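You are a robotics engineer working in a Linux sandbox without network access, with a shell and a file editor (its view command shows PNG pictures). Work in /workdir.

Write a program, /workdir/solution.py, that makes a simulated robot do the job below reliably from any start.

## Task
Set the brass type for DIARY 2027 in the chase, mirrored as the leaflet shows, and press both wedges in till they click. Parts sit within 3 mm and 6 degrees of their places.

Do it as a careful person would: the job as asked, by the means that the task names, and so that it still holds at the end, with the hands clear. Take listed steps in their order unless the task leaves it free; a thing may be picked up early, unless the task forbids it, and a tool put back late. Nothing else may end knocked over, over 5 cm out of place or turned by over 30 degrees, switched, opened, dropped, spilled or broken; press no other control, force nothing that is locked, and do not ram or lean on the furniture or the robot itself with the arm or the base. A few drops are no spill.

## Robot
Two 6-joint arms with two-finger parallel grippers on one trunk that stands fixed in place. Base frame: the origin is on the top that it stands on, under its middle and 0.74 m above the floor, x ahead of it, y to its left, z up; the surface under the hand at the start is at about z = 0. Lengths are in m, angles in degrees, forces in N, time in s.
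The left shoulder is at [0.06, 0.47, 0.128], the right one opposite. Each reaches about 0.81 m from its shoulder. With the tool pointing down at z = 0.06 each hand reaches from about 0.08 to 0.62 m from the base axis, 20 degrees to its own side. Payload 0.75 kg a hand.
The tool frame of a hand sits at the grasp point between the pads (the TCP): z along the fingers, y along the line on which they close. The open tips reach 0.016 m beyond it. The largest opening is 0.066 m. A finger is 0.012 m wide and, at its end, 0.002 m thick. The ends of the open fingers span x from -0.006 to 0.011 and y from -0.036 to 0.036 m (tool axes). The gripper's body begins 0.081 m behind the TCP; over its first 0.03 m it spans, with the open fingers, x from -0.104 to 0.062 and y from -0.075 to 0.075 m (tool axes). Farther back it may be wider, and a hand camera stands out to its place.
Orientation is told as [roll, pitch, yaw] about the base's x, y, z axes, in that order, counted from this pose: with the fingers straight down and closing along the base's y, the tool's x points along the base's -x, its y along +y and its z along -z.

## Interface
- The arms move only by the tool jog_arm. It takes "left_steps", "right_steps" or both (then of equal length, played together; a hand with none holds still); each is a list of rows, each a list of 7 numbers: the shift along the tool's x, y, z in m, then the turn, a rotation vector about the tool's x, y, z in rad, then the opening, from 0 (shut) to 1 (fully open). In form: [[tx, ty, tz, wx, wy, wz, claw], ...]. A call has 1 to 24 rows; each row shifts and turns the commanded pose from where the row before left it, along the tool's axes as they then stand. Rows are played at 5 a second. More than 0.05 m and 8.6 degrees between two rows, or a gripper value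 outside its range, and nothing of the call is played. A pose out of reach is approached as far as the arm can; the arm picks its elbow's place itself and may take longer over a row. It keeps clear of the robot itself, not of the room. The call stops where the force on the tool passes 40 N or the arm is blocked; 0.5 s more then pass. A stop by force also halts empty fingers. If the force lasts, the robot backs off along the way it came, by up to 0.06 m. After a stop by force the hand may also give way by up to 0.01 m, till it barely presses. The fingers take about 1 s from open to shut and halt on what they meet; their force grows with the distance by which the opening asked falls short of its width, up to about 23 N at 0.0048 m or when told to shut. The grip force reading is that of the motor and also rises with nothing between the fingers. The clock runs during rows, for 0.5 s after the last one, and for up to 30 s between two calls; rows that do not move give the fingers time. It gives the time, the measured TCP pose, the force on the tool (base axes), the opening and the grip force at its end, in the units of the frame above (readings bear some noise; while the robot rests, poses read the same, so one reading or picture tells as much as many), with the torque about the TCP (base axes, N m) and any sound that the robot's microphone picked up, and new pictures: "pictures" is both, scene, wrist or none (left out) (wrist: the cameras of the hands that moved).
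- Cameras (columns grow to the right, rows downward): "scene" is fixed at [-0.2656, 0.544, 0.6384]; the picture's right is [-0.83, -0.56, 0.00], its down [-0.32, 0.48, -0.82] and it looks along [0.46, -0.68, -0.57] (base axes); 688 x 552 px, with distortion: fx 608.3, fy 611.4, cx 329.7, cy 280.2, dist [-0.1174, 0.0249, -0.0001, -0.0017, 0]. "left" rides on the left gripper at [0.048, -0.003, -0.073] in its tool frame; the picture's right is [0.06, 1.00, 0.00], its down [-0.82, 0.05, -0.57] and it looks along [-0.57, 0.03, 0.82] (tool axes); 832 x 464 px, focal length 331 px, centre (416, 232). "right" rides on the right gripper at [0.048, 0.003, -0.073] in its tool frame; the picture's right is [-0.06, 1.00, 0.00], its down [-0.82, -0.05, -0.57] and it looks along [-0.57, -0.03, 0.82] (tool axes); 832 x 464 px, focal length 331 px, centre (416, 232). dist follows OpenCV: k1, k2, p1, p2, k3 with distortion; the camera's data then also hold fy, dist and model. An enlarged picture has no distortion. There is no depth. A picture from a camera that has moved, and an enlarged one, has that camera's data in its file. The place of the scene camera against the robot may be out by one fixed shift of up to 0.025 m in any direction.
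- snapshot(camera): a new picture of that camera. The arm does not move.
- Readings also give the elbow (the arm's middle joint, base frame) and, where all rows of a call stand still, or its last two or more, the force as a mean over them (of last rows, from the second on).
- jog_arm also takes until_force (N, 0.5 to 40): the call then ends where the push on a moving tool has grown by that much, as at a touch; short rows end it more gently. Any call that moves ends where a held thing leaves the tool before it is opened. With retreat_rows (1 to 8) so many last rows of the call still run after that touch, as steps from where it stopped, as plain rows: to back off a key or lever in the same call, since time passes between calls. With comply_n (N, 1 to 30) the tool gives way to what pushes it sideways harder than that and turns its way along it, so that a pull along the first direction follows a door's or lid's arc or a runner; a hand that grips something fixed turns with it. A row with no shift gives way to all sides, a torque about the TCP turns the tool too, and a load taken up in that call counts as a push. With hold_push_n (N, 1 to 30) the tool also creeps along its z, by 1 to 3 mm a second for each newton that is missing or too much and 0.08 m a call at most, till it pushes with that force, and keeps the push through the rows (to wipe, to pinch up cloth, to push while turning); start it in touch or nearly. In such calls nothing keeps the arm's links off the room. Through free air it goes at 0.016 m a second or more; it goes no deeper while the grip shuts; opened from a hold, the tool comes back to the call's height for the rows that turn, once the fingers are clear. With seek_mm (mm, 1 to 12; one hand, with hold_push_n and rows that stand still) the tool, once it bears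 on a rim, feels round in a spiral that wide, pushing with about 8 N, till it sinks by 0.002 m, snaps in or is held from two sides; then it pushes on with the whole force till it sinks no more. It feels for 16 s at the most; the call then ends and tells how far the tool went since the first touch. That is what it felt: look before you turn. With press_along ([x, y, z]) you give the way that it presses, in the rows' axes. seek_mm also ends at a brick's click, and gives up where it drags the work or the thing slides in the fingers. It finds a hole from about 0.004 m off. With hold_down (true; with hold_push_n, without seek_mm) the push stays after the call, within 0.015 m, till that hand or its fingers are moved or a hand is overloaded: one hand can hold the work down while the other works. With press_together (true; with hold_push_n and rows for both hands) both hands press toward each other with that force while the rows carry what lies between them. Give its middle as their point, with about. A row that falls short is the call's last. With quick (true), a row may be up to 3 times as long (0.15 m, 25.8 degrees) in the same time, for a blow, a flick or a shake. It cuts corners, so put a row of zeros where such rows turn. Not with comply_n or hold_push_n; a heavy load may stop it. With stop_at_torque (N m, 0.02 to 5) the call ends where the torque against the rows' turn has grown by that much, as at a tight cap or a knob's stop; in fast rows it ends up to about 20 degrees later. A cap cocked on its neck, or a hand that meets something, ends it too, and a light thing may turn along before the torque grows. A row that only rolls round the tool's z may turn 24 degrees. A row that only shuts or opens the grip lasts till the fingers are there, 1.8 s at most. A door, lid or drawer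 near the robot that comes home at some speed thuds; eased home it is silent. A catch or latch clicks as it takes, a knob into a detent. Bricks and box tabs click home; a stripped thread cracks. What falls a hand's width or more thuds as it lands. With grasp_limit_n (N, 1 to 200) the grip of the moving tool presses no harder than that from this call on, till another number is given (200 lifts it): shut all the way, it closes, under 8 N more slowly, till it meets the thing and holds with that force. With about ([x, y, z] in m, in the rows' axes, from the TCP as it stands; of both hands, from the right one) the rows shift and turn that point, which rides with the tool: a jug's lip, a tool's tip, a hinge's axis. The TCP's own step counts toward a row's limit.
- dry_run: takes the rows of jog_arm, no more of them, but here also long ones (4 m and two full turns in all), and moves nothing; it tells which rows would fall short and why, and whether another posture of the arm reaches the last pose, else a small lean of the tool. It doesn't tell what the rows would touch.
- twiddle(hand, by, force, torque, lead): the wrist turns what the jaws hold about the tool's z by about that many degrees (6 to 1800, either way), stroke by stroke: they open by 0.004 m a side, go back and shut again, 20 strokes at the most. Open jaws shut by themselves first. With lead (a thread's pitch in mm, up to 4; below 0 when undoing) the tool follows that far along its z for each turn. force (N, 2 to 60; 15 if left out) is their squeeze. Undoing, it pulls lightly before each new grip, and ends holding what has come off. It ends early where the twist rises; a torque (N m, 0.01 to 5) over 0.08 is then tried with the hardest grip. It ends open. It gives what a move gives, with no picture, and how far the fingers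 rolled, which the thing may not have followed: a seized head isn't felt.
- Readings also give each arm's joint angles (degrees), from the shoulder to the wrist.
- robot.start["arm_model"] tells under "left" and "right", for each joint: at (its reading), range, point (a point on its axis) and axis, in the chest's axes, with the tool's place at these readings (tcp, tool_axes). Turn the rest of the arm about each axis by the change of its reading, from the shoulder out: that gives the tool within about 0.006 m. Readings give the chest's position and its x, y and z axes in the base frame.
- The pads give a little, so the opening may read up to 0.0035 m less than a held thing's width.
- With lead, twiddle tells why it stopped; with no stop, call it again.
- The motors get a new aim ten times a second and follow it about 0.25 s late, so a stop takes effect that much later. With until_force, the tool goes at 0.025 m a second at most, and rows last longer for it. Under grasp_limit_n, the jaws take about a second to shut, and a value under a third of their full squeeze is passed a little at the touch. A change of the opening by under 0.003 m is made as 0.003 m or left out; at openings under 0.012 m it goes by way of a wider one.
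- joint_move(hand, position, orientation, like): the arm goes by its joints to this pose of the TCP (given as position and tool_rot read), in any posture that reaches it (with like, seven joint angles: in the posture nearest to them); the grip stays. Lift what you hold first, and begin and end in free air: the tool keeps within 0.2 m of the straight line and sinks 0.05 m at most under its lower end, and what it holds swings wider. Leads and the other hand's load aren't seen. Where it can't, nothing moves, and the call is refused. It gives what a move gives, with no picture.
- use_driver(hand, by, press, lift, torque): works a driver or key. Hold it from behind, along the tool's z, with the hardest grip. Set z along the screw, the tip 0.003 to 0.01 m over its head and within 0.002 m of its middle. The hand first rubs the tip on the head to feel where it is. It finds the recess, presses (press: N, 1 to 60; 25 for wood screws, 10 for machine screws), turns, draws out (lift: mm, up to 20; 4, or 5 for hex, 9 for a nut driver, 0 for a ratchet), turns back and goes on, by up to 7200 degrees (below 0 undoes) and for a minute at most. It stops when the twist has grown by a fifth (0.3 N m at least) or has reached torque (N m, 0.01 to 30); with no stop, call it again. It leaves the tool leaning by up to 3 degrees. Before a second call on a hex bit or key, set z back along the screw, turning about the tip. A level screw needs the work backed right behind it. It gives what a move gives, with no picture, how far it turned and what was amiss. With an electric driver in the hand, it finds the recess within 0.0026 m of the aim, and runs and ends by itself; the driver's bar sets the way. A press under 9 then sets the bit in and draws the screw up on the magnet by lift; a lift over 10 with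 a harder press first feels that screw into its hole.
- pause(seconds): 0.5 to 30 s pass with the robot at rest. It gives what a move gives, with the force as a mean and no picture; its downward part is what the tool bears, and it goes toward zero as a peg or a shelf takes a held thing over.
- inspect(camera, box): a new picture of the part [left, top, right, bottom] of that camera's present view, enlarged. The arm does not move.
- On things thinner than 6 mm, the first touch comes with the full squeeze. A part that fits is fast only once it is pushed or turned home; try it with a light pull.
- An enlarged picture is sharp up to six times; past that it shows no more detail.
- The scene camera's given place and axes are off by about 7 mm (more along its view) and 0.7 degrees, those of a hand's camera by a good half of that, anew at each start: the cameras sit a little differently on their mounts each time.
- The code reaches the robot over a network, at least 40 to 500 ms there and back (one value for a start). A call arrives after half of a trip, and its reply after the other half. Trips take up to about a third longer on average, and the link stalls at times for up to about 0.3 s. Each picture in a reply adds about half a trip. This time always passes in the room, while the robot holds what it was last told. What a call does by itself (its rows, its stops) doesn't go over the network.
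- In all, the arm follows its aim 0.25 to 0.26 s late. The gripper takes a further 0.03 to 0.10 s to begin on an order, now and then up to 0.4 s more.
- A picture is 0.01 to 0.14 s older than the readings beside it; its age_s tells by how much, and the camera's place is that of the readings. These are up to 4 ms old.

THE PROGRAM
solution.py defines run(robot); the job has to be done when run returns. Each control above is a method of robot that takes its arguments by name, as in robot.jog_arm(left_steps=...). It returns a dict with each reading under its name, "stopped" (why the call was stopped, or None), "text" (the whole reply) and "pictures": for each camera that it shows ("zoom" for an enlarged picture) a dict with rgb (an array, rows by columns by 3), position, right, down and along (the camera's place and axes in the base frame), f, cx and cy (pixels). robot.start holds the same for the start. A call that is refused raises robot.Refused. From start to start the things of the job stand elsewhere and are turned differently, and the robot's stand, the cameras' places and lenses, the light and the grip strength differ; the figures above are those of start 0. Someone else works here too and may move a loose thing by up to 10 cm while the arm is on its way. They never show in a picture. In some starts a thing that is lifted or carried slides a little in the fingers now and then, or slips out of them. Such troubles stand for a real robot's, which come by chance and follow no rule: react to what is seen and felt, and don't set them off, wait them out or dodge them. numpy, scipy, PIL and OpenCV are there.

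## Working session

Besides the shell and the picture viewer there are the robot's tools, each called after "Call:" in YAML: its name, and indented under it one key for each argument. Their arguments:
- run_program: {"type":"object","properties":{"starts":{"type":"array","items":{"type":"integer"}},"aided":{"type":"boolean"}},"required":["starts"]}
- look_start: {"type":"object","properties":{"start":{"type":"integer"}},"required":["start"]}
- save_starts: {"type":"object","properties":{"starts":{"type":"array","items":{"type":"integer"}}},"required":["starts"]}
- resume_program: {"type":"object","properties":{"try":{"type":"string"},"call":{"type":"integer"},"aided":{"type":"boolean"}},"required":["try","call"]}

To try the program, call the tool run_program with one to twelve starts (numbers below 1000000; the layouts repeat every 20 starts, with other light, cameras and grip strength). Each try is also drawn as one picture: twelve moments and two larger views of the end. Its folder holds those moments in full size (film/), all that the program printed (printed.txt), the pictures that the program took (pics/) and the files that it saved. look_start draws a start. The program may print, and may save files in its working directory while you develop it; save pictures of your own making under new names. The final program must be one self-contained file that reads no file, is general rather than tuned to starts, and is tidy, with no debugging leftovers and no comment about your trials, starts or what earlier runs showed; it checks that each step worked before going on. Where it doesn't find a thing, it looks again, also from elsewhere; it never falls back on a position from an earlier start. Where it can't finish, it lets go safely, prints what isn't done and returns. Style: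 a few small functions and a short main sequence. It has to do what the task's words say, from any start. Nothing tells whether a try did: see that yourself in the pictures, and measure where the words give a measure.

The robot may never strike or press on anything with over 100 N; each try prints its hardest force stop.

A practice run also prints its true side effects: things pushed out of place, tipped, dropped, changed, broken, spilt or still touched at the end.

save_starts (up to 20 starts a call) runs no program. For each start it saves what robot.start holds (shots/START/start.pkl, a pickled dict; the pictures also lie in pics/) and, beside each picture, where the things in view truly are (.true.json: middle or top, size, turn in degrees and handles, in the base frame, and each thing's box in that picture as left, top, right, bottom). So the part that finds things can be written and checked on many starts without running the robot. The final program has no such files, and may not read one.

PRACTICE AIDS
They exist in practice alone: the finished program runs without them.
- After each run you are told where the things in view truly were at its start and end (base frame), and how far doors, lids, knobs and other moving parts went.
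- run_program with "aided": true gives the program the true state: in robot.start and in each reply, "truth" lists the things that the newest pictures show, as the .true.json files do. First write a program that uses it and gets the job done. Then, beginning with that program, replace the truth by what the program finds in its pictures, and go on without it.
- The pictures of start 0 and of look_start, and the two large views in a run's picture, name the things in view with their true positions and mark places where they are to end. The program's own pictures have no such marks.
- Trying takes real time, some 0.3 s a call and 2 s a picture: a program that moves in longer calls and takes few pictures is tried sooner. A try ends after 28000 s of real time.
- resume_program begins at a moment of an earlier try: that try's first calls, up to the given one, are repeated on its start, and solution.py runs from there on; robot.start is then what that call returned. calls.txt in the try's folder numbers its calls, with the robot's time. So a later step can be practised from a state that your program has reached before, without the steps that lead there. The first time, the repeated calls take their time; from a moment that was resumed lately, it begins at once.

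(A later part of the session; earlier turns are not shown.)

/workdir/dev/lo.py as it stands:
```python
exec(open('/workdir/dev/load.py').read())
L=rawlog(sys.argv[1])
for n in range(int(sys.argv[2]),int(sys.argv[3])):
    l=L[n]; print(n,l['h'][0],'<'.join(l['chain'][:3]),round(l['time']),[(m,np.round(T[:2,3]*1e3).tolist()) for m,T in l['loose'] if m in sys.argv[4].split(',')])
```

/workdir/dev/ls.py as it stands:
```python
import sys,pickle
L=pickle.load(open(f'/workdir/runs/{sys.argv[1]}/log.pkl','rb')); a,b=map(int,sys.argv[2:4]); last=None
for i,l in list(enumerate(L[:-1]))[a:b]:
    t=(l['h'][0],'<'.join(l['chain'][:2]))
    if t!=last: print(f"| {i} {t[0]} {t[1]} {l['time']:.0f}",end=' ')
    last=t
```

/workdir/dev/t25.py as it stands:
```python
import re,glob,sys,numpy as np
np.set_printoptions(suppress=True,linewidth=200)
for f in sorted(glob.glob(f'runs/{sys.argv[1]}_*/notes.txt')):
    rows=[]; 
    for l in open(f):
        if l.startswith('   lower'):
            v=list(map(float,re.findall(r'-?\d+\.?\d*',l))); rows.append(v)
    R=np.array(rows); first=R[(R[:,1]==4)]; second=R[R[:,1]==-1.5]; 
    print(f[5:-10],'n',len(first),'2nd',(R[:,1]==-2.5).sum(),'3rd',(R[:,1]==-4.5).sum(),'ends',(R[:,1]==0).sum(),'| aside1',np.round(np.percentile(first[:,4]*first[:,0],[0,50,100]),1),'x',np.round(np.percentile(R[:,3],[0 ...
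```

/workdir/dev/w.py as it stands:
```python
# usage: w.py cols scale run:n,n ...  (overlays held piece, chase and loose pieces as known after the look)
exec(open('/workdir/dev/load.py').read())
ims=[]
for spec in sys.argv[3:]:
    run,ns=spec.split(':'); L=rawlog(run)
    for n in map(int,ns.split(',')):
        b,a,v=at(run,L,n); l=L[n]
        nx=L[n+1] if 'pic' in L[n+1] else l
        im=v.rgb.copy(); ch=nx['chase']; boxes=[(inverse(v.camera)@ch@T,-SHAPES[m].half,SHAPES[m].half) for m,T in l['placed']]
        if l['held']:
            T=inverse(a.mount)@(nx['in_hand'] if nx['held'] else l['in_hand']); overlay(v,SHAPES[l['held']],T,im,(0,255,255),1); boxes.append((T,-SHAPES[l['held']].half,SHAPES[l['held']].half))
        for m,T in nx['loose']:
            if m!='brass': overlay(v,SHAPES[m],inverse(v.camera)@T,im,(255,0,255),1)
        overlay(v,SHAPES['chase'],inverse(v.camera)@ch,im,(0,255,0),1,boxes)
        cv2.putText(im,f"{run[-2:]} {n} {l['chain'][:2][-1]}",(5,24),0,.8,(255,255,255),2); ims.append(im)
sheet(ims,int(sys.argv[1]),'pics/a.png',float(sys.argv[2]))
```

Call:
run_program:
  starts: [45,60,61,48,49,50,52,53,54,55,58,59]

```text
start 45: the program ran to its end; ended at 1444 s after 765 calls; force stops 0; side effects: none; picture: runs/019_start45/film.png
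truly, at the start (base frame, m): type chase middle [0.31, 0.015, 0.01], turned -90.0 degrees; type letter d middle [0.18, 0.046, 0.012], turned 35.0 degrees; type letter i middle [0.328, 0.402, 0.02], turned 38.0 degrees; type letter a middle [0.383, 0.131, 0.012], turned 104.0 degrees; type letter r middle [0.488, -0.019, 0.012], turned 25.0 degrees; type letter y middle [0.406, 0.007, 0.012], turned 86.0 degrees; type figure two middle [0.16, -0.064, 0.012], turned -81.0 degrees; type figure nought middle [0.498, -0.264, 0.012], turned -25.0 degrees; type figure two middle [0.436, -0.055, 0.012], turned 15.0 degrees; type figure seven middle [0.169, -0.127, 0.012], turned 152.0 degrees; blank quad middle [0.416, -0.189, 0.018], turned -76.0 degrees; locking wedge middle [0.468, 0.05, 0.007], turned 45.0 degrees; locking wedge middle [0.49, -0.161, 0.007], turned -110.0 degrees; type figure six middle [0.337, -0.166, 0.02], turned -90.0 degrees; figure galley middle [0.375, -0.23, 0.007], turned -90.0 degrees; type letter e middle [0.342, 0.275, 0.02], turned -93.0 degrees
truly, at the end (base frame, m): type chase middle [0.31, 0.015, 0.01], turned -90.0 degrees; type letter d middle [0.333, -0.03, 0.022], turned -90.0 degrees; type letter i middle [0.333, -0.014, 0.022], turned 90.0 degrees; type letter a middle [0.333, 0.002, 0.022], turned -90.0 degrees; type letter r middle [0.333, 0.023, 0.022], turned -90.0 degrees; type letter y middle [0.333, 0.044, 0.022], turned -90.0 degrees; type figure two middle [0.287, -0.031, 0.022], turned -90.0 degrees; type figure nought middle [0.287, -0.014, 0.022], turned 90.0 degrees; type figure two middle [0.287, 0.004, 0.022], turned -90.0 degrees; type figure seven middle [0.287, 0.022, 0.022], turned -90.0 degrees; blank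 quad middle [0.287, 0.044, 0.02], turned -90.0 degrees; locking wedge middle [0.469, 0.052, 0.007], turned 44.0 degrees; locking wedge middle [0.333, 0.062, 0.023], turned 90.0 degrees; type letter p middle [0.284, 0.388, 0.02], turned -92.0 degrees; letter galley middle [0.316, 0.304, 0.007], turned -95.0 degrees; type letter e middle [0.342, 0.275, 0.02], turned -93.0 degrees
Trouble: the D does not lie as it did
Trouble: the left arm did not get there: stopped in row 6 (left hand): the held thing left the tool; the commanded pose is now the measured one
Trouble: the chase is not where it was
Trouble: the chase is not where it was
Trouble: the chase is not where it was
Trouble: the chase is not where it was
Trouble: the chase is not where it was
Trouble: the chase is not where it was
Trouble: the chase is not where it was
Not done: set the lower wedge, press the lower wedge
placed 11 clicks [1, 0]

start 60: the program ran to its end; ended at 1935 s after 741 calls; force stops 0; side effects: none; picture: runs/019_start60/film.png
truly, at the start (base frame, m): type chase middle [0.165, 0.041, 0.01], turned 154.0 degrees; type letter d middle [0.142, 0.193, 0.012], turned 141.0 degrees; type letter i middle [0.241, 0.145, 0.012], turned -159.0 degrees; type letter a middle [0.406, 0.082, 0.012], turned 103.0 degrees; type letter r middle [0.32, 0.261, 0.02], turned -29.0 degrees; type letter y middle [0.293, 0.15, 0.012], turned 55.0 degrees; type figure two middle [0.151, -0.158, 0.012], turned -175.0 degrees; type figure nought middle [0.288, 0.029, 0.012], turned 162.0 degrees; type figure two middle [0.15, -0.094, 0.012], turned -176.0 degrees; type figure seven middle [0.094, -0.215, 0.012], turned -7.0 degrees; blank quad middle [0.35, -0.024, 0.01],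 turned -87.0 degrees; locking wedge middle [0.343, 0.109, 0.007], turned -22.0 degrees; locking wedge middle [0.43, -0.147, 0.007], turned 10.0 degrees; leaflet middle [0.579, 0.023, 0.133], turned -84.0 degrees; type figure six middle [0.287, -0.116, 0.02], turned -90.0 degrees; figure galley middle [0.325, -0.18, 0.007], turned -90.0 degrees
truly, at the end (base frame, m): type chase middle [0.165, 0.041, 0.01], turned 154.0 degrees; type letter d middle [0.115, 0.04, 0.022], turned 154.0 degrees; type letter i middle [0.129, 0.033, 0.022], turned -26.0 degrees; type letter a middle [0.144, 0.026, 0.022], turned 154.0 degrees; type letter r middle [0.163, 0.017, 0.022], turned 154.0 degrees; type letter y middle [0.181, 0.008, 0.022], turned 154.0 degrees; type figure two middle [0.166, 0.067, 0.022], turned 153.0 degrees; type figure nought middle [0.15, 0.074, 0.022], turned -27.0 degrees; type figure two middle [0.134, 0.082, 0.022], turned 154.0 degrees; type figure seven middle [0.181, 0.059, 0.022], turned 154.0 degrees; blank quad middle [0.2, 0.05, 0.02], turned 154.0 degrees; locking wedge middle [0.217, 0.041, 0.023], turned 153.0 degrees; locking wedge middle [0.197, 0.0, 0.023], turned -26.0 degrees; type letter p middle [0.292, 0.403, 0.02], turned -80.0 degrees; letter galley middle [0.339, 0.327, 0.007], turned -83.0 degrees; type letter e middle [0.37, 0.303, 0.02], turned -82.0 degrees
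Trouble: the left arm did not get there: stopped in row 7 (left hand): the held thing left the tool; the commanded pose is now the measured one
Trouble: the right arm did not get there: out of reach
placed 12 clicks [1, 1]

start 61: the program ran to its end; ended at 2560 s after 985 calls; force stops 0; side effects: none; picture: runs/019_start61/film.png
truly, at the start (base frame, m): type chase middle [0.219, -0.014, 0.01], turned -85.0 degrees; type letter d middle [0.109, 0.178, 0.012], turned -61.0 degrees; type letter i middle [0.156, 0.106, 0.012], turned -54.0 degrees; type letter a middle [0.175, 0.156, 0.012], turned 79.0 degrees; type letter r middle [0.321, 0.003, 0.012], turned 32.0 degrees; type letter y middle [0.318, 0.167, 0.02], turned -74.0 degrees; type figure two middle [0.166, -0.269, 0.012], turned -62.0 degrees; type figure nought middle [0.313, -0.13, 0.02], turned -72.0 degrees; type figure two middle [0.173, -0.394, 0.012], turned 120.0 degrees; type figure seven middle [0.345, -0.057, 0.012], turned 159.0 degrees; blank quad middle [0.34, -0.421, 0.01], turned -105.0 degrees; locking wedge middle [0.223, 0.165, 0.007], turned -19.0 degrees; locking wedge middle [0.367, 0.028, 0.007], turned -83.0 degrees; type letter e middle [0.386, 0.194, 0.02], turned -98.0 degrees; letter galley middle [0.363, 0.225, 0.007], turned -100.0 degrees; type figure six middle [0.264, -0.172, 0.02], turned -88.0 degrees
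truly, at the end (base frame, m): type letter r middle [0.242, -0.004, 0.022], turned -85.0 degrees; type letter y middle [0.24, 0.016, 0.022], turned -85.0 degrees; type figure nought middle [0.199, -0.046, 0.022], turned -85.0 degrees; type figure two middle [0.173, -0.394, 0.012], turned 120.0 degrees; type figure seven middle [0.345, -0.057, 0.012], turned 159.0 degrees; blank quad middle [0.34, -0.421, 0.01], turned -105.0 degrees; locking wedge middle [0.223, 0.165, 0.007], turned -19.0 degrees; locking wedge middle [0.367, 0.028, 0.007], turned -83.0 degrees; type letter p middle [0.339, 0.311, 0.02], turned -97.0 degrees; figure galley middle [0.304, -0.235, 0.007], turned -88.0 degrees; letter galley middle [0.363, 0.225, 0.007], turned -100.0 degrees; type letter e middle [0.386, 0.194, 0.02], turned -98.0 degrees; type figure six middle [0.264, -0.172, 0.02], turned -88.0 degrees
Trouble: the D does not lie as it did
Trouble: the 2 can't be found
Trouble: the 2 does not lie as it did
Trouble: the 2 does not lie as it did
Trouble: the 2 can't be found
Trouble: the 2 does not lie as it did
Trouble: the 2 can't be found
Trouble: the 2 can't be found
Not done: set the 2, set the 7, set the quad, set the upper wedge, press the upper wedge, set the lower wedge, press the lower wedge
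placed 7 clicks [0, 0]

start 48: the program ran to its end; ended at 1102 s after 587 calls; force stops 0; side effects: none; picture: runs/019_start48/film.png
truly, at the start (base frame, m): type chase middle [0.168, 0.085, 0.01], turned 26.0 degrees; type letter d middle [0.44, 0.005, 0.012], turned -128.0 degrees; type letter i middle [0.427, 0.204, 0.006], turned 13.0 degrees; type letter a middle [0.351, 0.225, 0.02], turned -9.0 degrees; type letter r middle [0.338, 0.488, 0.012], turned 67.0 degrees; type letter y middle [0.565, 0.289, 0.012], turned 120.0 degrees; type figure two middle [0.463, -0.046, 0.012], turned -15.0 degrees; type figure nought middle [0.228, -0.184, 0.02], turned -98.0 degrees; type figure two middle [0.308, 0.0, 0.012], turned -63.0 degrees; type figure seven middle [0.425, -0.213, 0.012], turned 138.0 degrees; blank quad middle [0.275, -0.218, 0.018], turned -54.0 degrees; locking wedge middle [0.156, 0.224, 0.007], turned -40.0 degrees; locking wedge middle [0.305, 0.145, 0.007], turned -145.0 degrees; type letter e middle [0.353, 0.283, 0.02], turned -89.0 degrees; type figure six middle [0.226, -0.139, 0.02], turned -74.0 degrees; figure galley middle [0.281, -0.19, 0.007], turned -74.0 degrees
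truly, at the end (base frame, m): type chase middle [0.168, 0.085, 0.01], turned 26.0 degrees; type letter d middle [0.197, 0.125, 0.022], turned 26.0 degrees; type letter i middle [0.183, 0.118, 0.022], turned -154.0 degrees; type letter a middle [0.169, 0.111, 0.022], turned 26.0 degrees; type letter r middle [0.15, 0.102, 0.022], turned 26.0 degrees; type letter y middle [0.131, 0.093, 0.022], turned 26.0 degrees; type figure two middle [0.187, 0.069, 0.022], turned 26.0 degrees; type figure nought middle [0.203, 0.077, 0.022], turned 26.0 degrees; type figure two middle [0.219, 0.084, 0.022], turned 26.0 degrees; type figure seven middle [0.171, 0.061, 0.022], turned 26.0 degrees; blank quad middle [0.153, 0.052, 0.02], turned 26.0 degrees; locking wedge middle [0.115, 0.085, 0.023], turned 26.0 degrees; locking wedge middle [0.135, 0.044, 0.023], turned 25.0 degrees; type letter p middle [0.287, 0.391, 0.02], turned -87.0 degrees; letter galley middle [0.325, 0.31, 0.007], turned -90.0 degrees; type letter e middle [0.353, 0.283, 0.02], turned -89.0 degrees
placed 12 clicks [2, 0]

start 49: the program ran to its end; ended at 1070 s after 532 calls; force stops 0; side effects: none; picture: runs/019_start49/film.png
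truly, at the start (base frame, m): type chase middle [0.26, -0.035, 0.01], turned -90.0 degrees; type letter d middle [0.275, 0.13, 0.02], turned 93.0 degrees; type letter i middle [0.199, -0.14, 0.012], turned 62.0 degrees; type letter a middle [0.207, 0.263, 0.012], turned -179.0 degrees; type letter r middle [0.137, 0.01, 0.012], turned 164.0 degrees; type letter y middle [0.346, 0.239, 0.02], turned -50.0 degrees; type figure two middle [0.143, -0.346, 0.012], turned 63.0 degrees; type figure nought middle [0.384, -0.088, 0.012], turned -14.0 degrees; type figure two middle [0.436, -0.07, 0.012], turned 50.0 degrees; type figure seven middle [0.361, 0.002, 0.012], turned -40.0 degrees; blank quad middle [0.457, -0.37, 0.01], turned 114.0 degrees; locking wedge middle [0.439, 0.13, 0.007], turned 3.0 degrees; locking wedge middle [0.434, -0.199, 0.007], turned 155.0 degrees; type letter e middle [0.353, 0.183, 0.02], turned -89.0 degrees; type figure six middle [0.287, -0.216, 0.02], turned -90.0 degrees; letter galley middle [0.325, 0.21, 0.007], turned -90.0 degrees
truly, at the end (base frame, m): type chase middle [0.26, -0.035, 0.01], turned -90.0 degrees; type letter d middle [0.283, -0.079, 0.022], turned -90.0 degrees; type letter i middle [0.283, -0.063, 0.022], turned 90.0 degrees; type letter a middle [0.283, -0.047, 0.022], turned -90.0 degrees; type letter r middle [0.283, -0.026, 0.022], turned -90.0 degrees; type letter y middle [0.283, -0.005, 0.022], turned -89.0 degrees; type figure two middle [0.237, -0.081, 0.022], turned -90.0 degrees; type figure nought middle [0.237, -0.063, 0.022], turned -90.0 degrees; type figure two middle [0.237, -0.046, 0.022], turned -90.0 degrees; type figure seven middle [0.237, -0.028, 0.022], turned -90.0 degrees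; blank quad middle [0.237, -0.008, 0.02], turned -90.0 degrees; locking wedge middle [0.237, 0.012, 0.023], turned 90.0 degrees; locking wedge middle [0.283, 0.012, 0.023], turned -89.0 degrees; type letter p middle [0.287, 0.291, 0.02], turned -87.0 degrees; figure galley middle [0.325, -0.28, 0.007], turned -90.0 degrees; type figure six middle [0.287, -0.216, 0.02], turned -90.0 degrees
placed 12 clicks [2, 0]

start 50: the program ran to its end; ended at 2152 s after 1124 calls; force stops 0; side effects: none; picture: runs/019_start50/film.png
truly, at the start (base frame, m): type chase middle [0.21, -0.035, 0.01], turned -90.0 degrees; type letter i middle [0.397, 0.099, 0.012], turned -44.0 degrees; type letter a middle [0.242, 0.163, 0.02], turned 13.0 degrees; type letter r middle [0.418, 0.21, 0.012], turned 13.0 degrees; type figure two middle [0.271, -0.214, 0.02], turned -100.0 degrees; type figure nought middle [0.313, -0.13, 0.012], turned 115.0 degrees; type figure two middle [0.051, -0.197, 0.012], turned 128.0 degrees; type figure seven middle [0.072, -0.075, 0.012], turned 9.0 degrees; blank quad middle [0.317, -0.459, 0.01], turned 49.0 degrees; locking wedge middle [0.357, -0.014, 0.007], turned -63.0 degrees; locking wedge middle [0.082, -0.021, 0.007], turned -94.0 degrees; type figure six middle [0.244, -0.261, 0.02], turned -76.0 degrees; leaflet middle [0.546, -0.079, 0.133], turned -94.0 degrees; type letter e middle [0.298, 0.198, 0.02], turned -87.0 degrees; figure galley middle [0.297, -0.313, 0.007], turned -76.0 degrees; letter galley middle [0.269, 0.224, 0.007], turned -88.0 degrees
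truly, at the end (base frame, m): type chase middle [0.21, -0.035, 0.01], turned -90.0 degrees; type letter d middle [0.233, -0.079, 0.022], turned -90.0 degrees; type letter i middle [0.233, -0.063, 0.022], turned -90.0 degrees; type letter a middle [0.233, -0.047, 0.022], turned -90.0 degrees; type letter r middle [0.233, -0.026, 0.022], turned -90.0 degrees; type letter y middle [0.233, -0.005, 0.022], turned -90.0 degrees; type figure two middle [0.187, -0.081, 0.022], turned -90.0 degrees; type figure nought middle [0.187, -0.063, 0.022], turned -90.0 degrees; type figure two middle [0.187, -0.046, 0.022], turned -90.0 degrees; type figure seven middle [0.187, -0.028, 0.022], turned -90.0 degrees; blank quad middle [0.187, -0.008, 0.02], turned 90.0 degrees; locking wedge middle [0.405, 0.21, 0.007], turned 32.0 degrees; locking wedge middle [0.453, 0.267, 0.007], turned 30.0 degrees; type letter p middle [0.229, 0.304, 0.02], turned -85.0 degrees; figure galley middle [0.297, -0.313, 0.007], turned -76.0 degrees; type figure six middle [0.244, -0.261, 0.02], turned -76.0 degrees
Trouble: the quad can't be found
Trouble: no grip brings the wedge to its seat
Trouble: no grip brings the wedge to its seat
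Trouble: no grip brings the wedge to its seat
Trouble: no grip brings the wedge to its seat
Trouble: no grip brings the wedge to its seat
Trouble: no grip brings the wedge to its seat
Trouble: no grip brings the wedge to its seat
Not done: set the upper wedge, press the upper wedge, set the lower wedge, press the lower wedge
placed 10 clicks [0, 0]

start 52: the program ran to its end; ended at 1310 s after 688 calls; force stops 0; side effects: none; picture: runs/019_start52/film.png
truly, at the start (base frame, m): type chase middle [0.369, -0.009, 0.01], turned 9.0 degrees; type letter d middle [0.223, 0.273, 0.012], turned -168.0 degrees; type letter i middle [0.347, 0.083, 0.012], turned 28.0 degrees; type letter a middle [0.187, 0.149, 0.012], turned -26.0 degrees; type letter r middle [0.431, 0.105, 0.012], turned -77.0 degrees; type letter y middle [0.5, 0.392, 0.012], turned -117.0 degrees; type figure two middle [0.465, -0.118, 0.012], turned 125.0 degrees; type figure nought middle [0.153, -0.052, 0.012], turned 76.0 degrees; type figure two middle [0.488, -0.279, 0.012], turned 111.0 degrees; type figure seven middle [0.205, 0.009, 0.012], turned -3.0 degrees; blank quad middle [0.344, -0.421, 0.01], turned -35.0 degrees; locking wedge middle [0.25, -0.024, 0.007], turned -5.0 degrees; locking wedge middle [0.492, 0.144, 0.007], turned 170.0 degrees; type figure six middle [0.338, -0.162, 0.02], turned -82.0 degrees; figure galley middle [0.385, -0.22, 0.007], turned -82.0 degrees; type letter e middle [0.403, 0.233, 0.02], turned -89.0 degrees
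truly, at the end (base frame, m): type chase middle [0.369, -0.009, 0.01], turned 9.0 degrees; type letter i middle [0.393, 0.018, 0.022], turned 9.0 degrees; type letter a middle [0.377, 0.015, 0.022], turned 9.0 degrees; type letter r middle [0.356, 0.012, 0.022], turned 9.0 degrees; type letter y middle [0.335, 0.009, 0.022], turned 9.0 degrees; type figure two middle [0.383, -0.03, 0.022], turned 9.0 degrees; type figure two middle [0.417, -0.024, 0.022], turned 9.0 degrees; blank quad middle [0.345, -0.036, 0.02], turned 9.0 degrees; locking wedge middle [0.318, 0.006, 0.023], turned -171.0 degrees; locking wedge middle [0.326, -0.039, 0.023], turned -170.0 degrees; type letter p middle [0.337, 0.341, 0.02], turned -87.0 degrees; letter galley middle [0.375, 0.26, 0.007], turned -90.0 degrees; type letter e middle [0.403, 0.233, 0.02], turned -89.0 degrees; figure galley middle [0.385, -0.22, 0.007], turned -82.0 degrees; type figure six middle [0.338, -0.162, 0.02], turned -82.0 degrees
Trouble: the left arm did not get there: stopped in row 12 (left hand): the held thing left the tool; the commanded pose is now the measured one
Trouble: the left arm did not get there: stopped in row 7 (left hand): the held thing left the tool; the commanded pose is now the measured one
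placed 12 clicks [0, 2]

start 53: the program ran to its end; ended at 1084 s after 558 calls; force stops 0; side effects: none; picture: runs/019_start53/film.png
truly, at the start (base frame, m): type chase middle [0.184, -0.01, 0.01], turned 158.0 degrees; type letter d middle [0.094, 0.142, 0.012], turned 162.0 degrees; type letter i middle [0.183, 0.09, 0.012], turned 174.0 degrees; type letter a middle [0.372, -0.068, 0.012], turned 67.0 degrees; type letter r middle [0.435, 0.177, 0.012], turned -14.0 degrees; type letter y middle [0.29, 0.113, 0.02], turned -118.0 degrees; type figure two middle [0.313, -0.266, 0.02], turned 42.0 degrees; type figure nought middle [0.287, -0.376, 0.02], turned -145.0 degrees; type figure two middle [0.333, 0.009, 0.012], turned -92.0 degrees; type figure seven middle [0.477, -0.243, 0.012], turned 160.0 degrees; blank quad middle [0.194, -0.116, 0.01], turned -112.0 degrees; locking wedge middle [0.146, 0.178, 0.007], turned 22.0 degrees; locking wedge middle [0.065, -0.113, 0.007], turned 67.0 degrees; type letter e middle [0.353, 0.183, 0.02], turned -89.0 degrees; type figure six middle [0.287, -0.216, 0.02], turned -90.0 degrees; letter galley middle [0.325, 0.21, 0.007], turned -90.0 degrees
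truly, at the end (base frame, m): type chase middle [0.184, -0.01, 0.01], turned 158.0 degrees; type letter d middle [0.135, -0.015, 0.022], turned 158.0 degrees; type letter i middle [0.15, -0.021, 0.022], turned -22.0 degrees; type letter a middle [0.164, -0.027, 0.022], turned 158.0 degrees; type letter r middle [0.184, -0.035, 0.022], turned 158.0 degrees; type letter y middle [0.203, -0.043, 0.022], turned 158.0 degrees; type figure two middle [0.183, 0.015, 0.022], turned 158.0 degrees; type figure nought middle [0.167, 0.022, 0.022], turned 158.0 degrees; type figure two middle [0.151, 0.029, 0.022], turned 158.0 degrees; type figure seven middle [0.199, 0.009, 0.022], turned 157.0 degrees; blank quad middle [0.219, 0.001, 0.02], turned -22.0 degrees; locking wedge middle [0.237, -0.007, 0.023], turned 158.0 degrees; locking wedge middle [0.22, -0.049, 0.023], turned -23.0 degrees; type letter p middle [0.287, 0.291, 0.02], turned -87.0 degrees; figure galley middle [0.325, -0.28, 0.007], turned -90.0 degrees; type figure six middle [0.287, -0.216, 0.02], turned -90.0 degrees
Trouble: the fingers did not close on the 0
placed 12 clicks [0, 2]

start 54: the program ran to its end; ended at 1281 s after 563 calls; force stops 0; side effects: none; picture: runs/019_start54/film.png
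truly, at the start (base frame, m): type chase middle [0.294, -0.081, 0.01], turned 62.0 degrees; type letter d middle [0.187, 0.019, 0.012], turned -51.0 degrees; type letter i middle [0.394, 0.191, 0.02], turned -21.0 degrees; type letter a middle [0.323, 0.326, 0.012], turned -177.0 degrees; type letter r middle [0.307, 0.138, 0.02], turned -135.0 degrees; type letter y middle [0.505, -0.075, 0.012], turned 159.0 degrees; type figure two middle [0.18, -0.231, 0.012], turned 101.0 degrees; type figure nought middle [0.409, -0.126, 0.012], turned 132.0 degrees; type figure two middle [0.559, -0.295, 0.012], turned -60.0 degrees; type figure seven middle [0.352, -0.402, 0.02], turned -30.0 degrees; blank quad middle [0.239, -0.438, 0.01], turned 11.0 degrees; locking wedge middle [0.463, 0.164, 0.007], turned -130.0 degrees; locking wedge middle [0.166, -0.091, 0.007], turned -64.0 degrees; type letter e middle [0.37, 0.135, 0.02], turned -93.0 degrees; type figure six middle [0.337, -0.266, 0.02], turned -90.0 degrees; letter galley middle [0.344, 0.164, 0.007], turned -94.0 degrees
truly, at the end (base frame, m): type chase middle [0.294, -0.081, 0.01], turned 62.0 degrees; type letter d middle [0.294, -0.031, 0.022], turned 62.0 degrees; type letter i middle [0.286, -0.045, 0.022], turned 62.0 degrees; type letter a middle [0.279, -0.059, 0.022], turned 62.0 degrees; type letter r middle [0.269, -0.078, 0.022], turned 62.0 degrees; type letter y middle [0.26, -0.096, 0.022], turned 62.0 degrees; type figure two middle [0.336, -0.051, 0.022], turned 62.0 degrees; type figure nought middle [0.327, -0.066, 0.022], turned -118.0 degrees; type figure two middle [0.319, -0.082, 0.022], turned 62.0 degrees; type figure seven middle [0.311, -0.098, 0.022], turned 62.0 degrees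; blank quad middle [0.301, -0.116, 0.02], turned 62.0 degrees; locking wedge middle [0.252, -0.112, 0.023], turned 62.0 degrees; locking wedge middle [0.292, -0.133, 0.023], turned 63.0 degrees; figure galley middle [0.375, -0.33, 0.007], turned -90.0 degrees; type figure six middle [0.337, -0.266, 0.02], turned -90.0 degrees; type letter p middle [0.313, 0.248, 0.02], turned -92.0 degrees
Trouble: the left arm did not get there: stopped in row 7 (left hand): the held thing left the tool; the commanded pose is now the measured one
Trouble: the left arm did not get there: stopped in row 6 (left hand): the held thing left the tool; the commanded pose is now the measured one
placed 12 clicks [0, 2]

start 55: the program ran to its end; ended at 1107 s after 551 calls; force stops 0; side effects: none; picture: runs/019_start55/film.png
truly, at the start (base frame, m): type chase middle [0.172, -0.026, 0.01], turned -49.0 degrees; type letter d middle [0.316, 0.198, 0.02], turned -44.0 degrees; type letter i middle [0.361, 0.324, 0.02], turned 122.0 degrees; type letter a middle [0.387, -0.054, 0.012], turned 148.0 degrees; type letter r middle [0.208, 0.09, 0.012], turned -91.0 degrees; type letter y middle [0.303, 0.046, 0.012], turned -18.0 degrees; type figure two middle [0.138, -0.221, 0.012], turned 30.0 degrees; type figure nought middle [0.379, -0.371, 0.02], turned -89.0 degrees; type figure two middle [0.386, -0.119, 0.012], turned 110.0 degrees; type figure seven middle [0.294, -0.046, 0.012], turned -92.0 degrees; blank quad middle [0.335, -0.36, 0.018], turned -17.0 degrees; locking wedge middle [0.431, -0.158, 0.007], turned 83.0 degrees; locking wedge middle [0.513, -0.323, 0.007], turned 160.0 degrees; leaflet middle [0.573, -0.057, 0.133], turned -89.0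 degrees; type letter e middle [0.391, 0.206, 0.02], turned -84.0 degrees; letter galley middle [0.361, 0.23, 0.007], turned -85.0 degrees
truly, at the end (base frame, m): type chase middle [0.172, -0.026, 0.01], turned -49.0 degrees; type letter d middle [0.218, -0.044, 0.022], turned -49.0 degrees; type letter i middle [0.208, -0.032, 0.022], turned 131.0 degrees; type letter a middle [0.197, -0.02, 0.022], turned -49.0 degrees; type letter r middle [0.184, -0.005, 0.022], turned -49.0 degrees; type letter y middle [0.17, 0.011, 0.022], turned -49.0 degrees; type figure two middle [0.162, -0.05, 0.022], turned -49.0 degrees; type figure nought middle [0.173, -0.063, 0.022], turned 131.0 degrees; type figure two middle [0.185, -0.076, 0.022], turned -49.0 degrees; type figure seven middle [0.15, -0.036, 0.022], turned -49.0 degrees; blank quad middle [0.137, -0.02, 0.02], turned -48.0 degrees; locking wedge middle [0.124, -0.006, 0.023], turned -49.0 degrees; locking wedge middle [0.158, 0.025, 0.023], turned -49.0 degrees; type letter p middle [0.316, 0.308, 0.02], turned -83.0 degrees; figure galley middle [0.327, -0.278, 0.007], turned -89.0 degrees; type figure six middle [0.288, -0.215, 0.02], turned -89.0 degrees
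placed 12 clicks [0, 2]

start 58: the program ran to its end; ended at 1030 s after 546 calls; force stops 0; side effects: none; picture: runs/019_start58/film.png
truly, at the start (base frame, m): type chase middle [0.255, 0.013, 0.01], turned 90.0 degrees; type letter d middle [0.405, 0.383, 0.012], turned 177.0 degrees; type letter i middle [0.469, 0.228, 0.012], turned -121.0 degrees; type letter a middle [0.423, 0.166, 0.012], turned 148.0 degrees; type letter r middle [0.21, 0.266, 0.02], turned 101.0 degrees; type letter y middle [0.339, 0.111, 0.012], turned 60.0 degrees; type figure two middle [0.44, 0.046, 0.012], turned -74.0 degrees; type figure nought middle [0.207, -0.316, 0.012], turned -114.0 degrees; type figure two middle [0.36, 0.031, 0.012], turned 174.0 degrees; type figure seven middle [0.289, -0.154, 0.016], turned 60.0 degrees; blank quad middle [0.375, -0.228, 0.018], turned 154.0 degrees; locking wedge middle [0.531, 0.332, 0.007], turned 89.0 degrees; locking wedge middle [0.233, -0.138, 0.007], turned 95.0 degrees; type figure six middle [0.342, -0.188, 0.02], turned -86.0 degrees; figure galley middle [0.384, -0.25, 0.007], turned -86.0 degrees; type letter e middle [0.312, 0.257, 0.02], turned -95.0 degrees
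truly, at the end (base frame, m): type chase middle [0.255, 0.013, 0.01], turned 90.0 degrees; type letter d middle [0.232, 0.057, 0.022], turned 90.0 degrees; type letter i middle [0.232, 0.041, 0.022], turned 90.0 degrees; type letter a middle [0.232, 0.025, 0.022], turned 90.0 degrees; type letter r middle [0.232, 0.004, 0.022], turned 90.0 degrees; type letter y middle [0.232, -0.016, 0.022], turned 91.0 degrees; type figure two middle [0.278, 0.024, 0.022], turned 91.0 degrees; type figure nought middle [0.278, 0.042, 0.022], turned 91.0 degrees; type figure two middle [0.278, 0.059, 0.022], turned 91.0 degrees; type figure seven middle [0.278, 0.006, 0.022], turned 91.0 degrees; blank quad middle [0.278, -0.015, 0.02], turned 91.0 degrees; locking wedge middle [0.233, -0.034, 0.023], turned 90.0 degrees; locking wedge middle [0.279, -0.034, 0.023], turned -90.0 degrees; type letter p middle [0.257, 0.371, 0.02], turned -93.0 degrees; letter galley middle [0.287, 0.286, 0.007], turned -96.0 degrees; type letter e middle [0.312, 0.257, 0.02], turned -95.0 degrees
Trouble: the A does not lie as it did
placed 12 clicks [1, 1]

start 59: the program ran to its end; ended at 1023 s after 539 calls; force stops 0; side effects: none; picture: runs/019_start59/film.png
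truly, at the start (base frame, m): type chase middle [0.26, 0.039, 0.01], turned -91.0 degrees; type letter d middle [0.254, 0.144, 0.012], turned -34.0 degrees; type letter i middle [0.192, 0.171, 0.012], turned -23.0 degrees; type letter a middle [0.175, 0.339, 0.012], turned 88.0 degrees; type letter r middle [0.182, 0.267, 0.012], turned 32.0 degrees; type letter y middle [0.437, 0.16, 0.012], turned 36.0 degrees; type figure two middle [0.14, -0.273, 0.012], turned -102.0 degrees; type figure nought middle [0.16, -0.023, 0.012], turned -15.0 degrees; type figure two middle [0.204, -0.247, 0.02], turned -154.0 degrees; type figure seven middle [0.355, 0.103, 0.012], turned -92.0 degrees; blank quad middle [0.435, -0.153, 0.01], turned 21.0 degrees; locking wedge middle [0.411, -0.095, 0.007], turned 117.0 degrees; locking wedge middle [0.366, 0.01, 0.007], turned -169.0 degrees; type figure six middle [0.239, -0.166, 0.02], turned -106.0 degrees; type letter e middle [0.353, 0.283, 0.02], turned -89.0 degrees; leaflet middle [0.577, -0.062, 0.133], turned -91.0 degrees
truly, at the end (base frame, m): type chase middle [0.26, 0.039, 0.01], turned -91.0 degrees; type letter d middle [0.282, -0.006, 0.022], turned -91.0 degrees; type letter i middle [0.283, 0.01, 0.022], turned -91.0 degrees; type letter a middle [0.283, 0.026, 0.022], turned -91.0 degrees; type letter r middle [0.283, 0.047, 0.022], turned -91.0 degrees; type letter y middle [0.284, 0.068, 0.022], turned -91.0 degrees; type figure two middle [0.236, -0.007, 0.022], turned -91.0 degrees; type figure nought middle [0.236, 0.011, 0.022], turned 89.0 degrees; type figure two middle [0.236, 0.028, 0.022], turned -91.0 degrees; type figure seven middle [0.237, 0.046, 0.022], turned -91.0 degrees; blank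 quad middle [0.237, 0.067, 0.02], turned 89.0 degrees; locking wedge middle [0.238, 0.087, 0.023], turned -91.0 degrees; locking wedge middle [0.284, 0.086, 0.023], turned 90.0 degrees; type letter p middle [0.287, 0.391, 0.02], turned -87.0 degrees; letter galley middle [0.325, 0.31, 0.007], turned -90.0 degrees; type letter e middle [0.353, 0.283, 0.02], turned -89.0 degrees
placed 12 clicks [2, 0]
```

```bash
cd /workdir; python dev/t25.py 019 2>/dev/null | head -0; tail -12 runs/019_start45/notes.txt | cut -c1-130; echo; grep -n -E "TROUBLE|^2 |examine 2" runs/019_start61/notes.txt | cut -c1-150 | head -24; grep -n -A2 "^2 " runs/019_start61/notes.txt | grep hover; echo; grep -n -E "TROUBLE|^wedge|examine quad" runs/019_start50/notes.txt | cut -c1-130 | head -22
```

```text
   chase 196 0.28 150 [ 0.08 -0.39 -0.2  -0.06 -0.01 -0.11]
   examine wedge 198 [23.2 11.5  6.6  3.3  1.5] [0.52 0.35 0.29 0.25 0.22] [462.   53.3   5.8 -69.2  89.7 155. ]
wedge right [462.   53.3   5.8 -69.2  89.7 155. ] seat [ 0.46  0.45 -0.77] 1381
   hover 199 0.57 [ 1.2  0.3  0.8  0.2 -0.1  0.1]
   gripped 0.024 [-0.1 -0.  -0.9  0.  -0.  -0. ]
   held 200 0.5 0.61 34 [ 1.6 -0.1 -0.5 -0.1  1.  -0. ] 0.024
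   held 201 0.45 0.62 36 [-1.5  0.   1.7 -0.1 -1.1 -0.7] 0.024
   chase 201 0.2 41 [-0.06 -0.14 -0.81  0.01  0.15  0.78]
   held 202 0.64 0.62 35 [ 0.   0.1 -0.  -0.   0.  -0.1] 0.024
   chase 202 0.24 9 [ 0.47 -0.37 -0.47  0.07  0.09  0.66]
TROUBLE the chase is not where it was 989 1415
   held 203 0.09 0.61 35 [ 2.2  0.   1.5 -0.2  4.1 -0. ] 0.024

6:TROUBLE the D does not lie as it did 285 269
117:   examine 2 91 [27.4] [0.43] [ 159.1 -266.    10.9   -0.     0.1  -62.3]
118:2 right [ 159.1 -266.    10.9   -0.     0.1  -62.3] seat [-0.  0. -1.] 680
161:TROUBLE the 2 can't be found 1037 999
163:   examine 2 152 [-0.1 -0.1 -0.2 -1.2 -1.5] [0.19 0.19 0.19 0.13 0.13] [ 572.7  627.1   11.4 -179.8   -0.1    0.1]
164:2 left [ 572.7  627.1   11.4 -179.8   -0.1    0.1] stop [-0.    0.65 -0.76] 1070
166:TROUBLE the 2 does not lie as it did 1087 999
168:   examine 2 196 [4.3 1.9 1.9 1.9 1.9] [0.41 0.32 0.32 0.3  0.29] [504.6 643.5  13.7 144.7   9.5  90. ]
169:   examine 2 197 [3.6 0.9 0.6 0.6 0.4] [0.41 0.3  0.32 0.32 0.29] [504.6 643.5  13.7 144.7   9.5  90. ]
170:2 left [504.6 643.5  13.7 144.7   9.5  90. ] stop [ 0.77 -0.11 -0.63] 1372
172:TROUBLE the 2 does not lie as it did 1388 1267
174:   examine 2 241 [-1.5 -1.9 -2.3 -2.5 -2.6] [0.15 0.14 0.13 0.11 0.1 ] [ 403.6  640.4    9.2 -131.1  -89.6 -138.6]
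175:TROUBLE the 2 can't be found 1665 1578
177:   examine 2 284 [6.1 4.5 4.3 2.7 2.7] [0.23 0.26 0.26 0.15 0.11] [ 562.6  640.3   11.1 -144.9  -89.9 -124.9]
178:   examine 2 285 [ 2.5  0.2 -0.8 -0.9 -1.6] [0.23 0.26 0.26 0.15 0.11] [ 562.6  640.3   11.1 -144.9  -89.9 -124.9]
179:2 left [ 562.6  640.3   11.1 -144.9  -89.9 -124.9] stop [-0.    0.64 -0.77] 1936
181:TROUBLE the 2 does not lie as it did 1954 1846
183:TROUBLE the 2 can't be found 2271 2251
185:   examine 2 372 [-1.4 -1.5 -2.  -2.4 -3.1] [0.15 0.15 0.14 0.13 0.12] [376.1 631.8  11.7 180.   -0.1  90.1]
186:   examine 2 375 [-1.5 -1.6 -2.4 -2.5 -2.6] [0.14 0.14 0.08 0.12 0.07] [ 438.3  638.4   11.1 -180.     0.1   90.1]
187:TROUBLE the 2 can't be found 2545 2460
119-   hover 92 0.44 [ 0.1 -0.6  0.2 -0.1  0.   0.2]
165-   hover 153 0.14 [-12.9 -11.2   0.   -0.2   0.1   0.1]
171-   hover 198 0.34 [ 6.7 -1.8 -5.8  8.9 35.5 -3. ]
180-   hover 286 0.08 [-9.3  9.7 -2.4 -0.1  0.  -0.2]

2:   examine quad 27 [6.  5.6 5.6 4.5 4.2] [0.39 0.41 0.34 0.3  0.33] [ 287.9 -452.1   17.   -50.    63.7   51.2]
3:   examine quad 28 [10.8  9.9  9.3  9.1  8.2] [0.41 0.39 0.39 0.37 0.34] [ 303.5 -449.9   14.    18.8   28.1   23.4]
4:   examine quad 29 [18.3 15.8 15.2 15.  14.3] [0.48 0.39 0.51 0.47 0.43] [ 300.3 -449.2   11.8   24.8   30.1   24.4]
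5:   examine quad 30 [24.8 21.7 20.5 18.9 18.9] [0.48 0.39 0.51 0.43 0.47] [ 300.3 -449.2   11.8   24.8   30.1   24.4]
211:   examine quad 116 [5.2 4.8 4.6 4.6 4.3] [0.36 0.34 0.33 0.34 0.33] [ 313.6 -446.5   19.6   23.1   70.7  128.6]
212:   examine quad 117 [10.   8.4  8.3  7.9  6.6] [0.36 0.33 0.34 0.34 0.33] [ 313.6 -446.5   19.6   23.1   70.7  128.6]
213:   examine quad 118 [14.5 14.4 14.3 12.6 10.7] [0.36 0.39 0.38 0.33 0.33] [ 313.6 -446.5   19.6   23.1   70.7  128.6]
214:   examine quad 119 [21.2 20.8 20.4 17.5 15.6] [0.35 0.35 0.39 0.31 0.34] [ 313.2 -440.3   13.6 -142.5   75.5  -33.9]
215:   examine quad 157 [5.4 5.2 3.8 3.7 3.5] [0.4  0.33 0.32 0.34 0.31] [ 292.7 -449.5   14.   -42.2   80.5   61.8]
216:   examine quad 158 [11.2  8.5  8.2  7.7  5.2] [0.41 0.36 0.34 0.35 0.33] [ 296.  -449.    17.1  -55.3   70.1   47.7]
217:   examine quad 159 [16.5 12.8 12.1 10.2  9.7] [0.41 0.39 0.34 0.33 0.36] [ 296.  -449.    17.1  -55.3   70.1   47.7]
218:   examine quad 160 [16.5 12.8 12.1 10.2  9.7] [0.41 0.39 0.34 0.33 0.36] [ 296.  -449.    17.1  -55.3   70.1   47.7]
219:   examine quad 162 [6.6 3.4 0.  0.  0. ] [0.39 0.3  0.21 0.   0.  ] [ 275.8 -458.6   13.8   -1.2  -21.5  104.4]
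220:   examine quad 163 [6.3 6.3 6.2 3.6] [0.39 0.38 0.39 0.3 ] [ 275.8 -458.6   13.8   -1.2  -21.5  104.4]
221:   examine quad 164 [10.1  9.9  9.7  7.1] [0.39 0.38 0.39 0.3 ] [ 275.8 -458.6   13.8   -1.2  -21.5  104.4]
222:   examine quad 165 [16.7 13.3 11.9 10.7] [0.39 0.38 0.39 0.31] [ 275.8 -458.6   13.8   -1.2  -21.5  104.4]
223:   examine quad 167 [3.3 2.2 1.7 1.6 0.9] [0.28 0.26 0.25 0.25 0.23] [ 54.7 -37.7  16.7  93.7 -31.2  93.7]
224:   examine quad 168 [6.  3.3 2.7 2.3 2.1] [0.31 0.29 0.25 0.26 0.28] [  52.   -16.2   11.4 -151.4   89.7   23.7]
225:TROUBLE the quad can't be found 895 1056
227:   examine quad 171 [15.  12.9 12.2 11.5  8.8] [0.64 0.58 0.56 0.54 0.48] [ 321.4 -451.8   10.8   -0.9   -2.4   48.7]
228:   examine quad 172 [30.6 26.7 26.1 22.3 18.7] [0.66 0.61 0.63 0.56 0.45] [ 320.5 -452.2   12.6    1.1    0.2   48.7]
229:   examine quad 173 [50.4 40.7 37.2 31.8 28.2] [0.59 0.52 0.63 0.56 0.45] [ 320.3 -451.    10.2    0.4    0.3   48.5]
```

```bash
cd /workdir; grep -n -E "TROUBLE|^wedge" runs/019_start50/notes.txt | cut -c1-130 | head -12; python dev/lo.py 019_start61 14 32 2,brass | cut -c1-170;  python dev/ls.py 019_start50 24 31; python dev/w.py 3 0.62 019_start45:201 019_start61:21,22,23 019_start50:27,171
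```

```text
225:TROUBLE the quad can't be found 895 1056
252:wedge left [349.4  -5.5   7.1 -57.   89.7  59.6] stop [ 0.  0. -1.] 895
258:wedge left [ 75.1 -15.7   7.4  61.9  89.8 147.4] stop [-0.26  0.02 -0.96] 1189
264:wedge left [ 400.9  114.8    3.7   21.    89.2 -158.4] stop [-0.01 -0.   -1.  ] 1227
270:wedge left [ 449.   266.2    2.    -1.3   89.3 -148.6] stop [-0.01 -0.01 -1.  ] 1267
275:TROUBLE no grip brings the wedge to its seat 1292 1148
278:wedge left [ 397.9  214.7    3.9   -9.1   89.9 -159.1] stop [-0. -0. -1.] 1311
284:wedge left [ 446.6  263.1    2.    -4.    89.2 -151.7] stop [-0.01 -0.01 -1.  ] 1338
290:wedge left [ 449.3  265.6    2.     0.9   89.4 -149.4] stop [-0.01 -0.01 -1.  ] 1372
296:wedge left [ 401.5  215.8    2.8  -27.3   89.4 -174.1] stop [-0.01 -0.   -1.  ] 1402
301:TROUBLE no grip brings the wedge to its seat 1428 1148
304:wedge left [ 447.8  263.9    3.1   -6.9   89.9 -157.2] stop [-0. -0. -1.] 1448
14 r overview<survey_views<survey 189 []
15 r overview<survey_views<survey 194 []
16 r overview<survey_views<survey 197 []
17 r overview<survey_views<survey 201 []
18 r overview<survey_views<survey 204 []
19 r overview<survey_views<survey 208 []
20 l overview<survey_views<survey 227 []
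21 l overview<survey_views<survey 232 []
22 l overview<survey_views<survey 235 []
23 l overview<survey_views<survey 239 []
24 l overview<survey_views<survey 243 []
25 l overview<survey_views<survey 246 []
26 r find<look_round<persist 263 [('2', [159.0, -267.0])]
27 r close_up<examine<find 263 [('2', [159.0, -267.0])]
28 l find<set_piece<persist 277 [('2', [159.0, -267.0])]
29 l close_up<examine<find 277 [('2', [159.0, -267.0])]
30 l close_up<come_down_on<pick 285 [('2', [159.0, -267.0])]
31 l overview<find_chase_again<persist 300 [('2', [159.0, -267.0])]
| 24 l overview<survey_views 223 | 26 r find<look_round 241 | 27 r close_up<examine 241 
```

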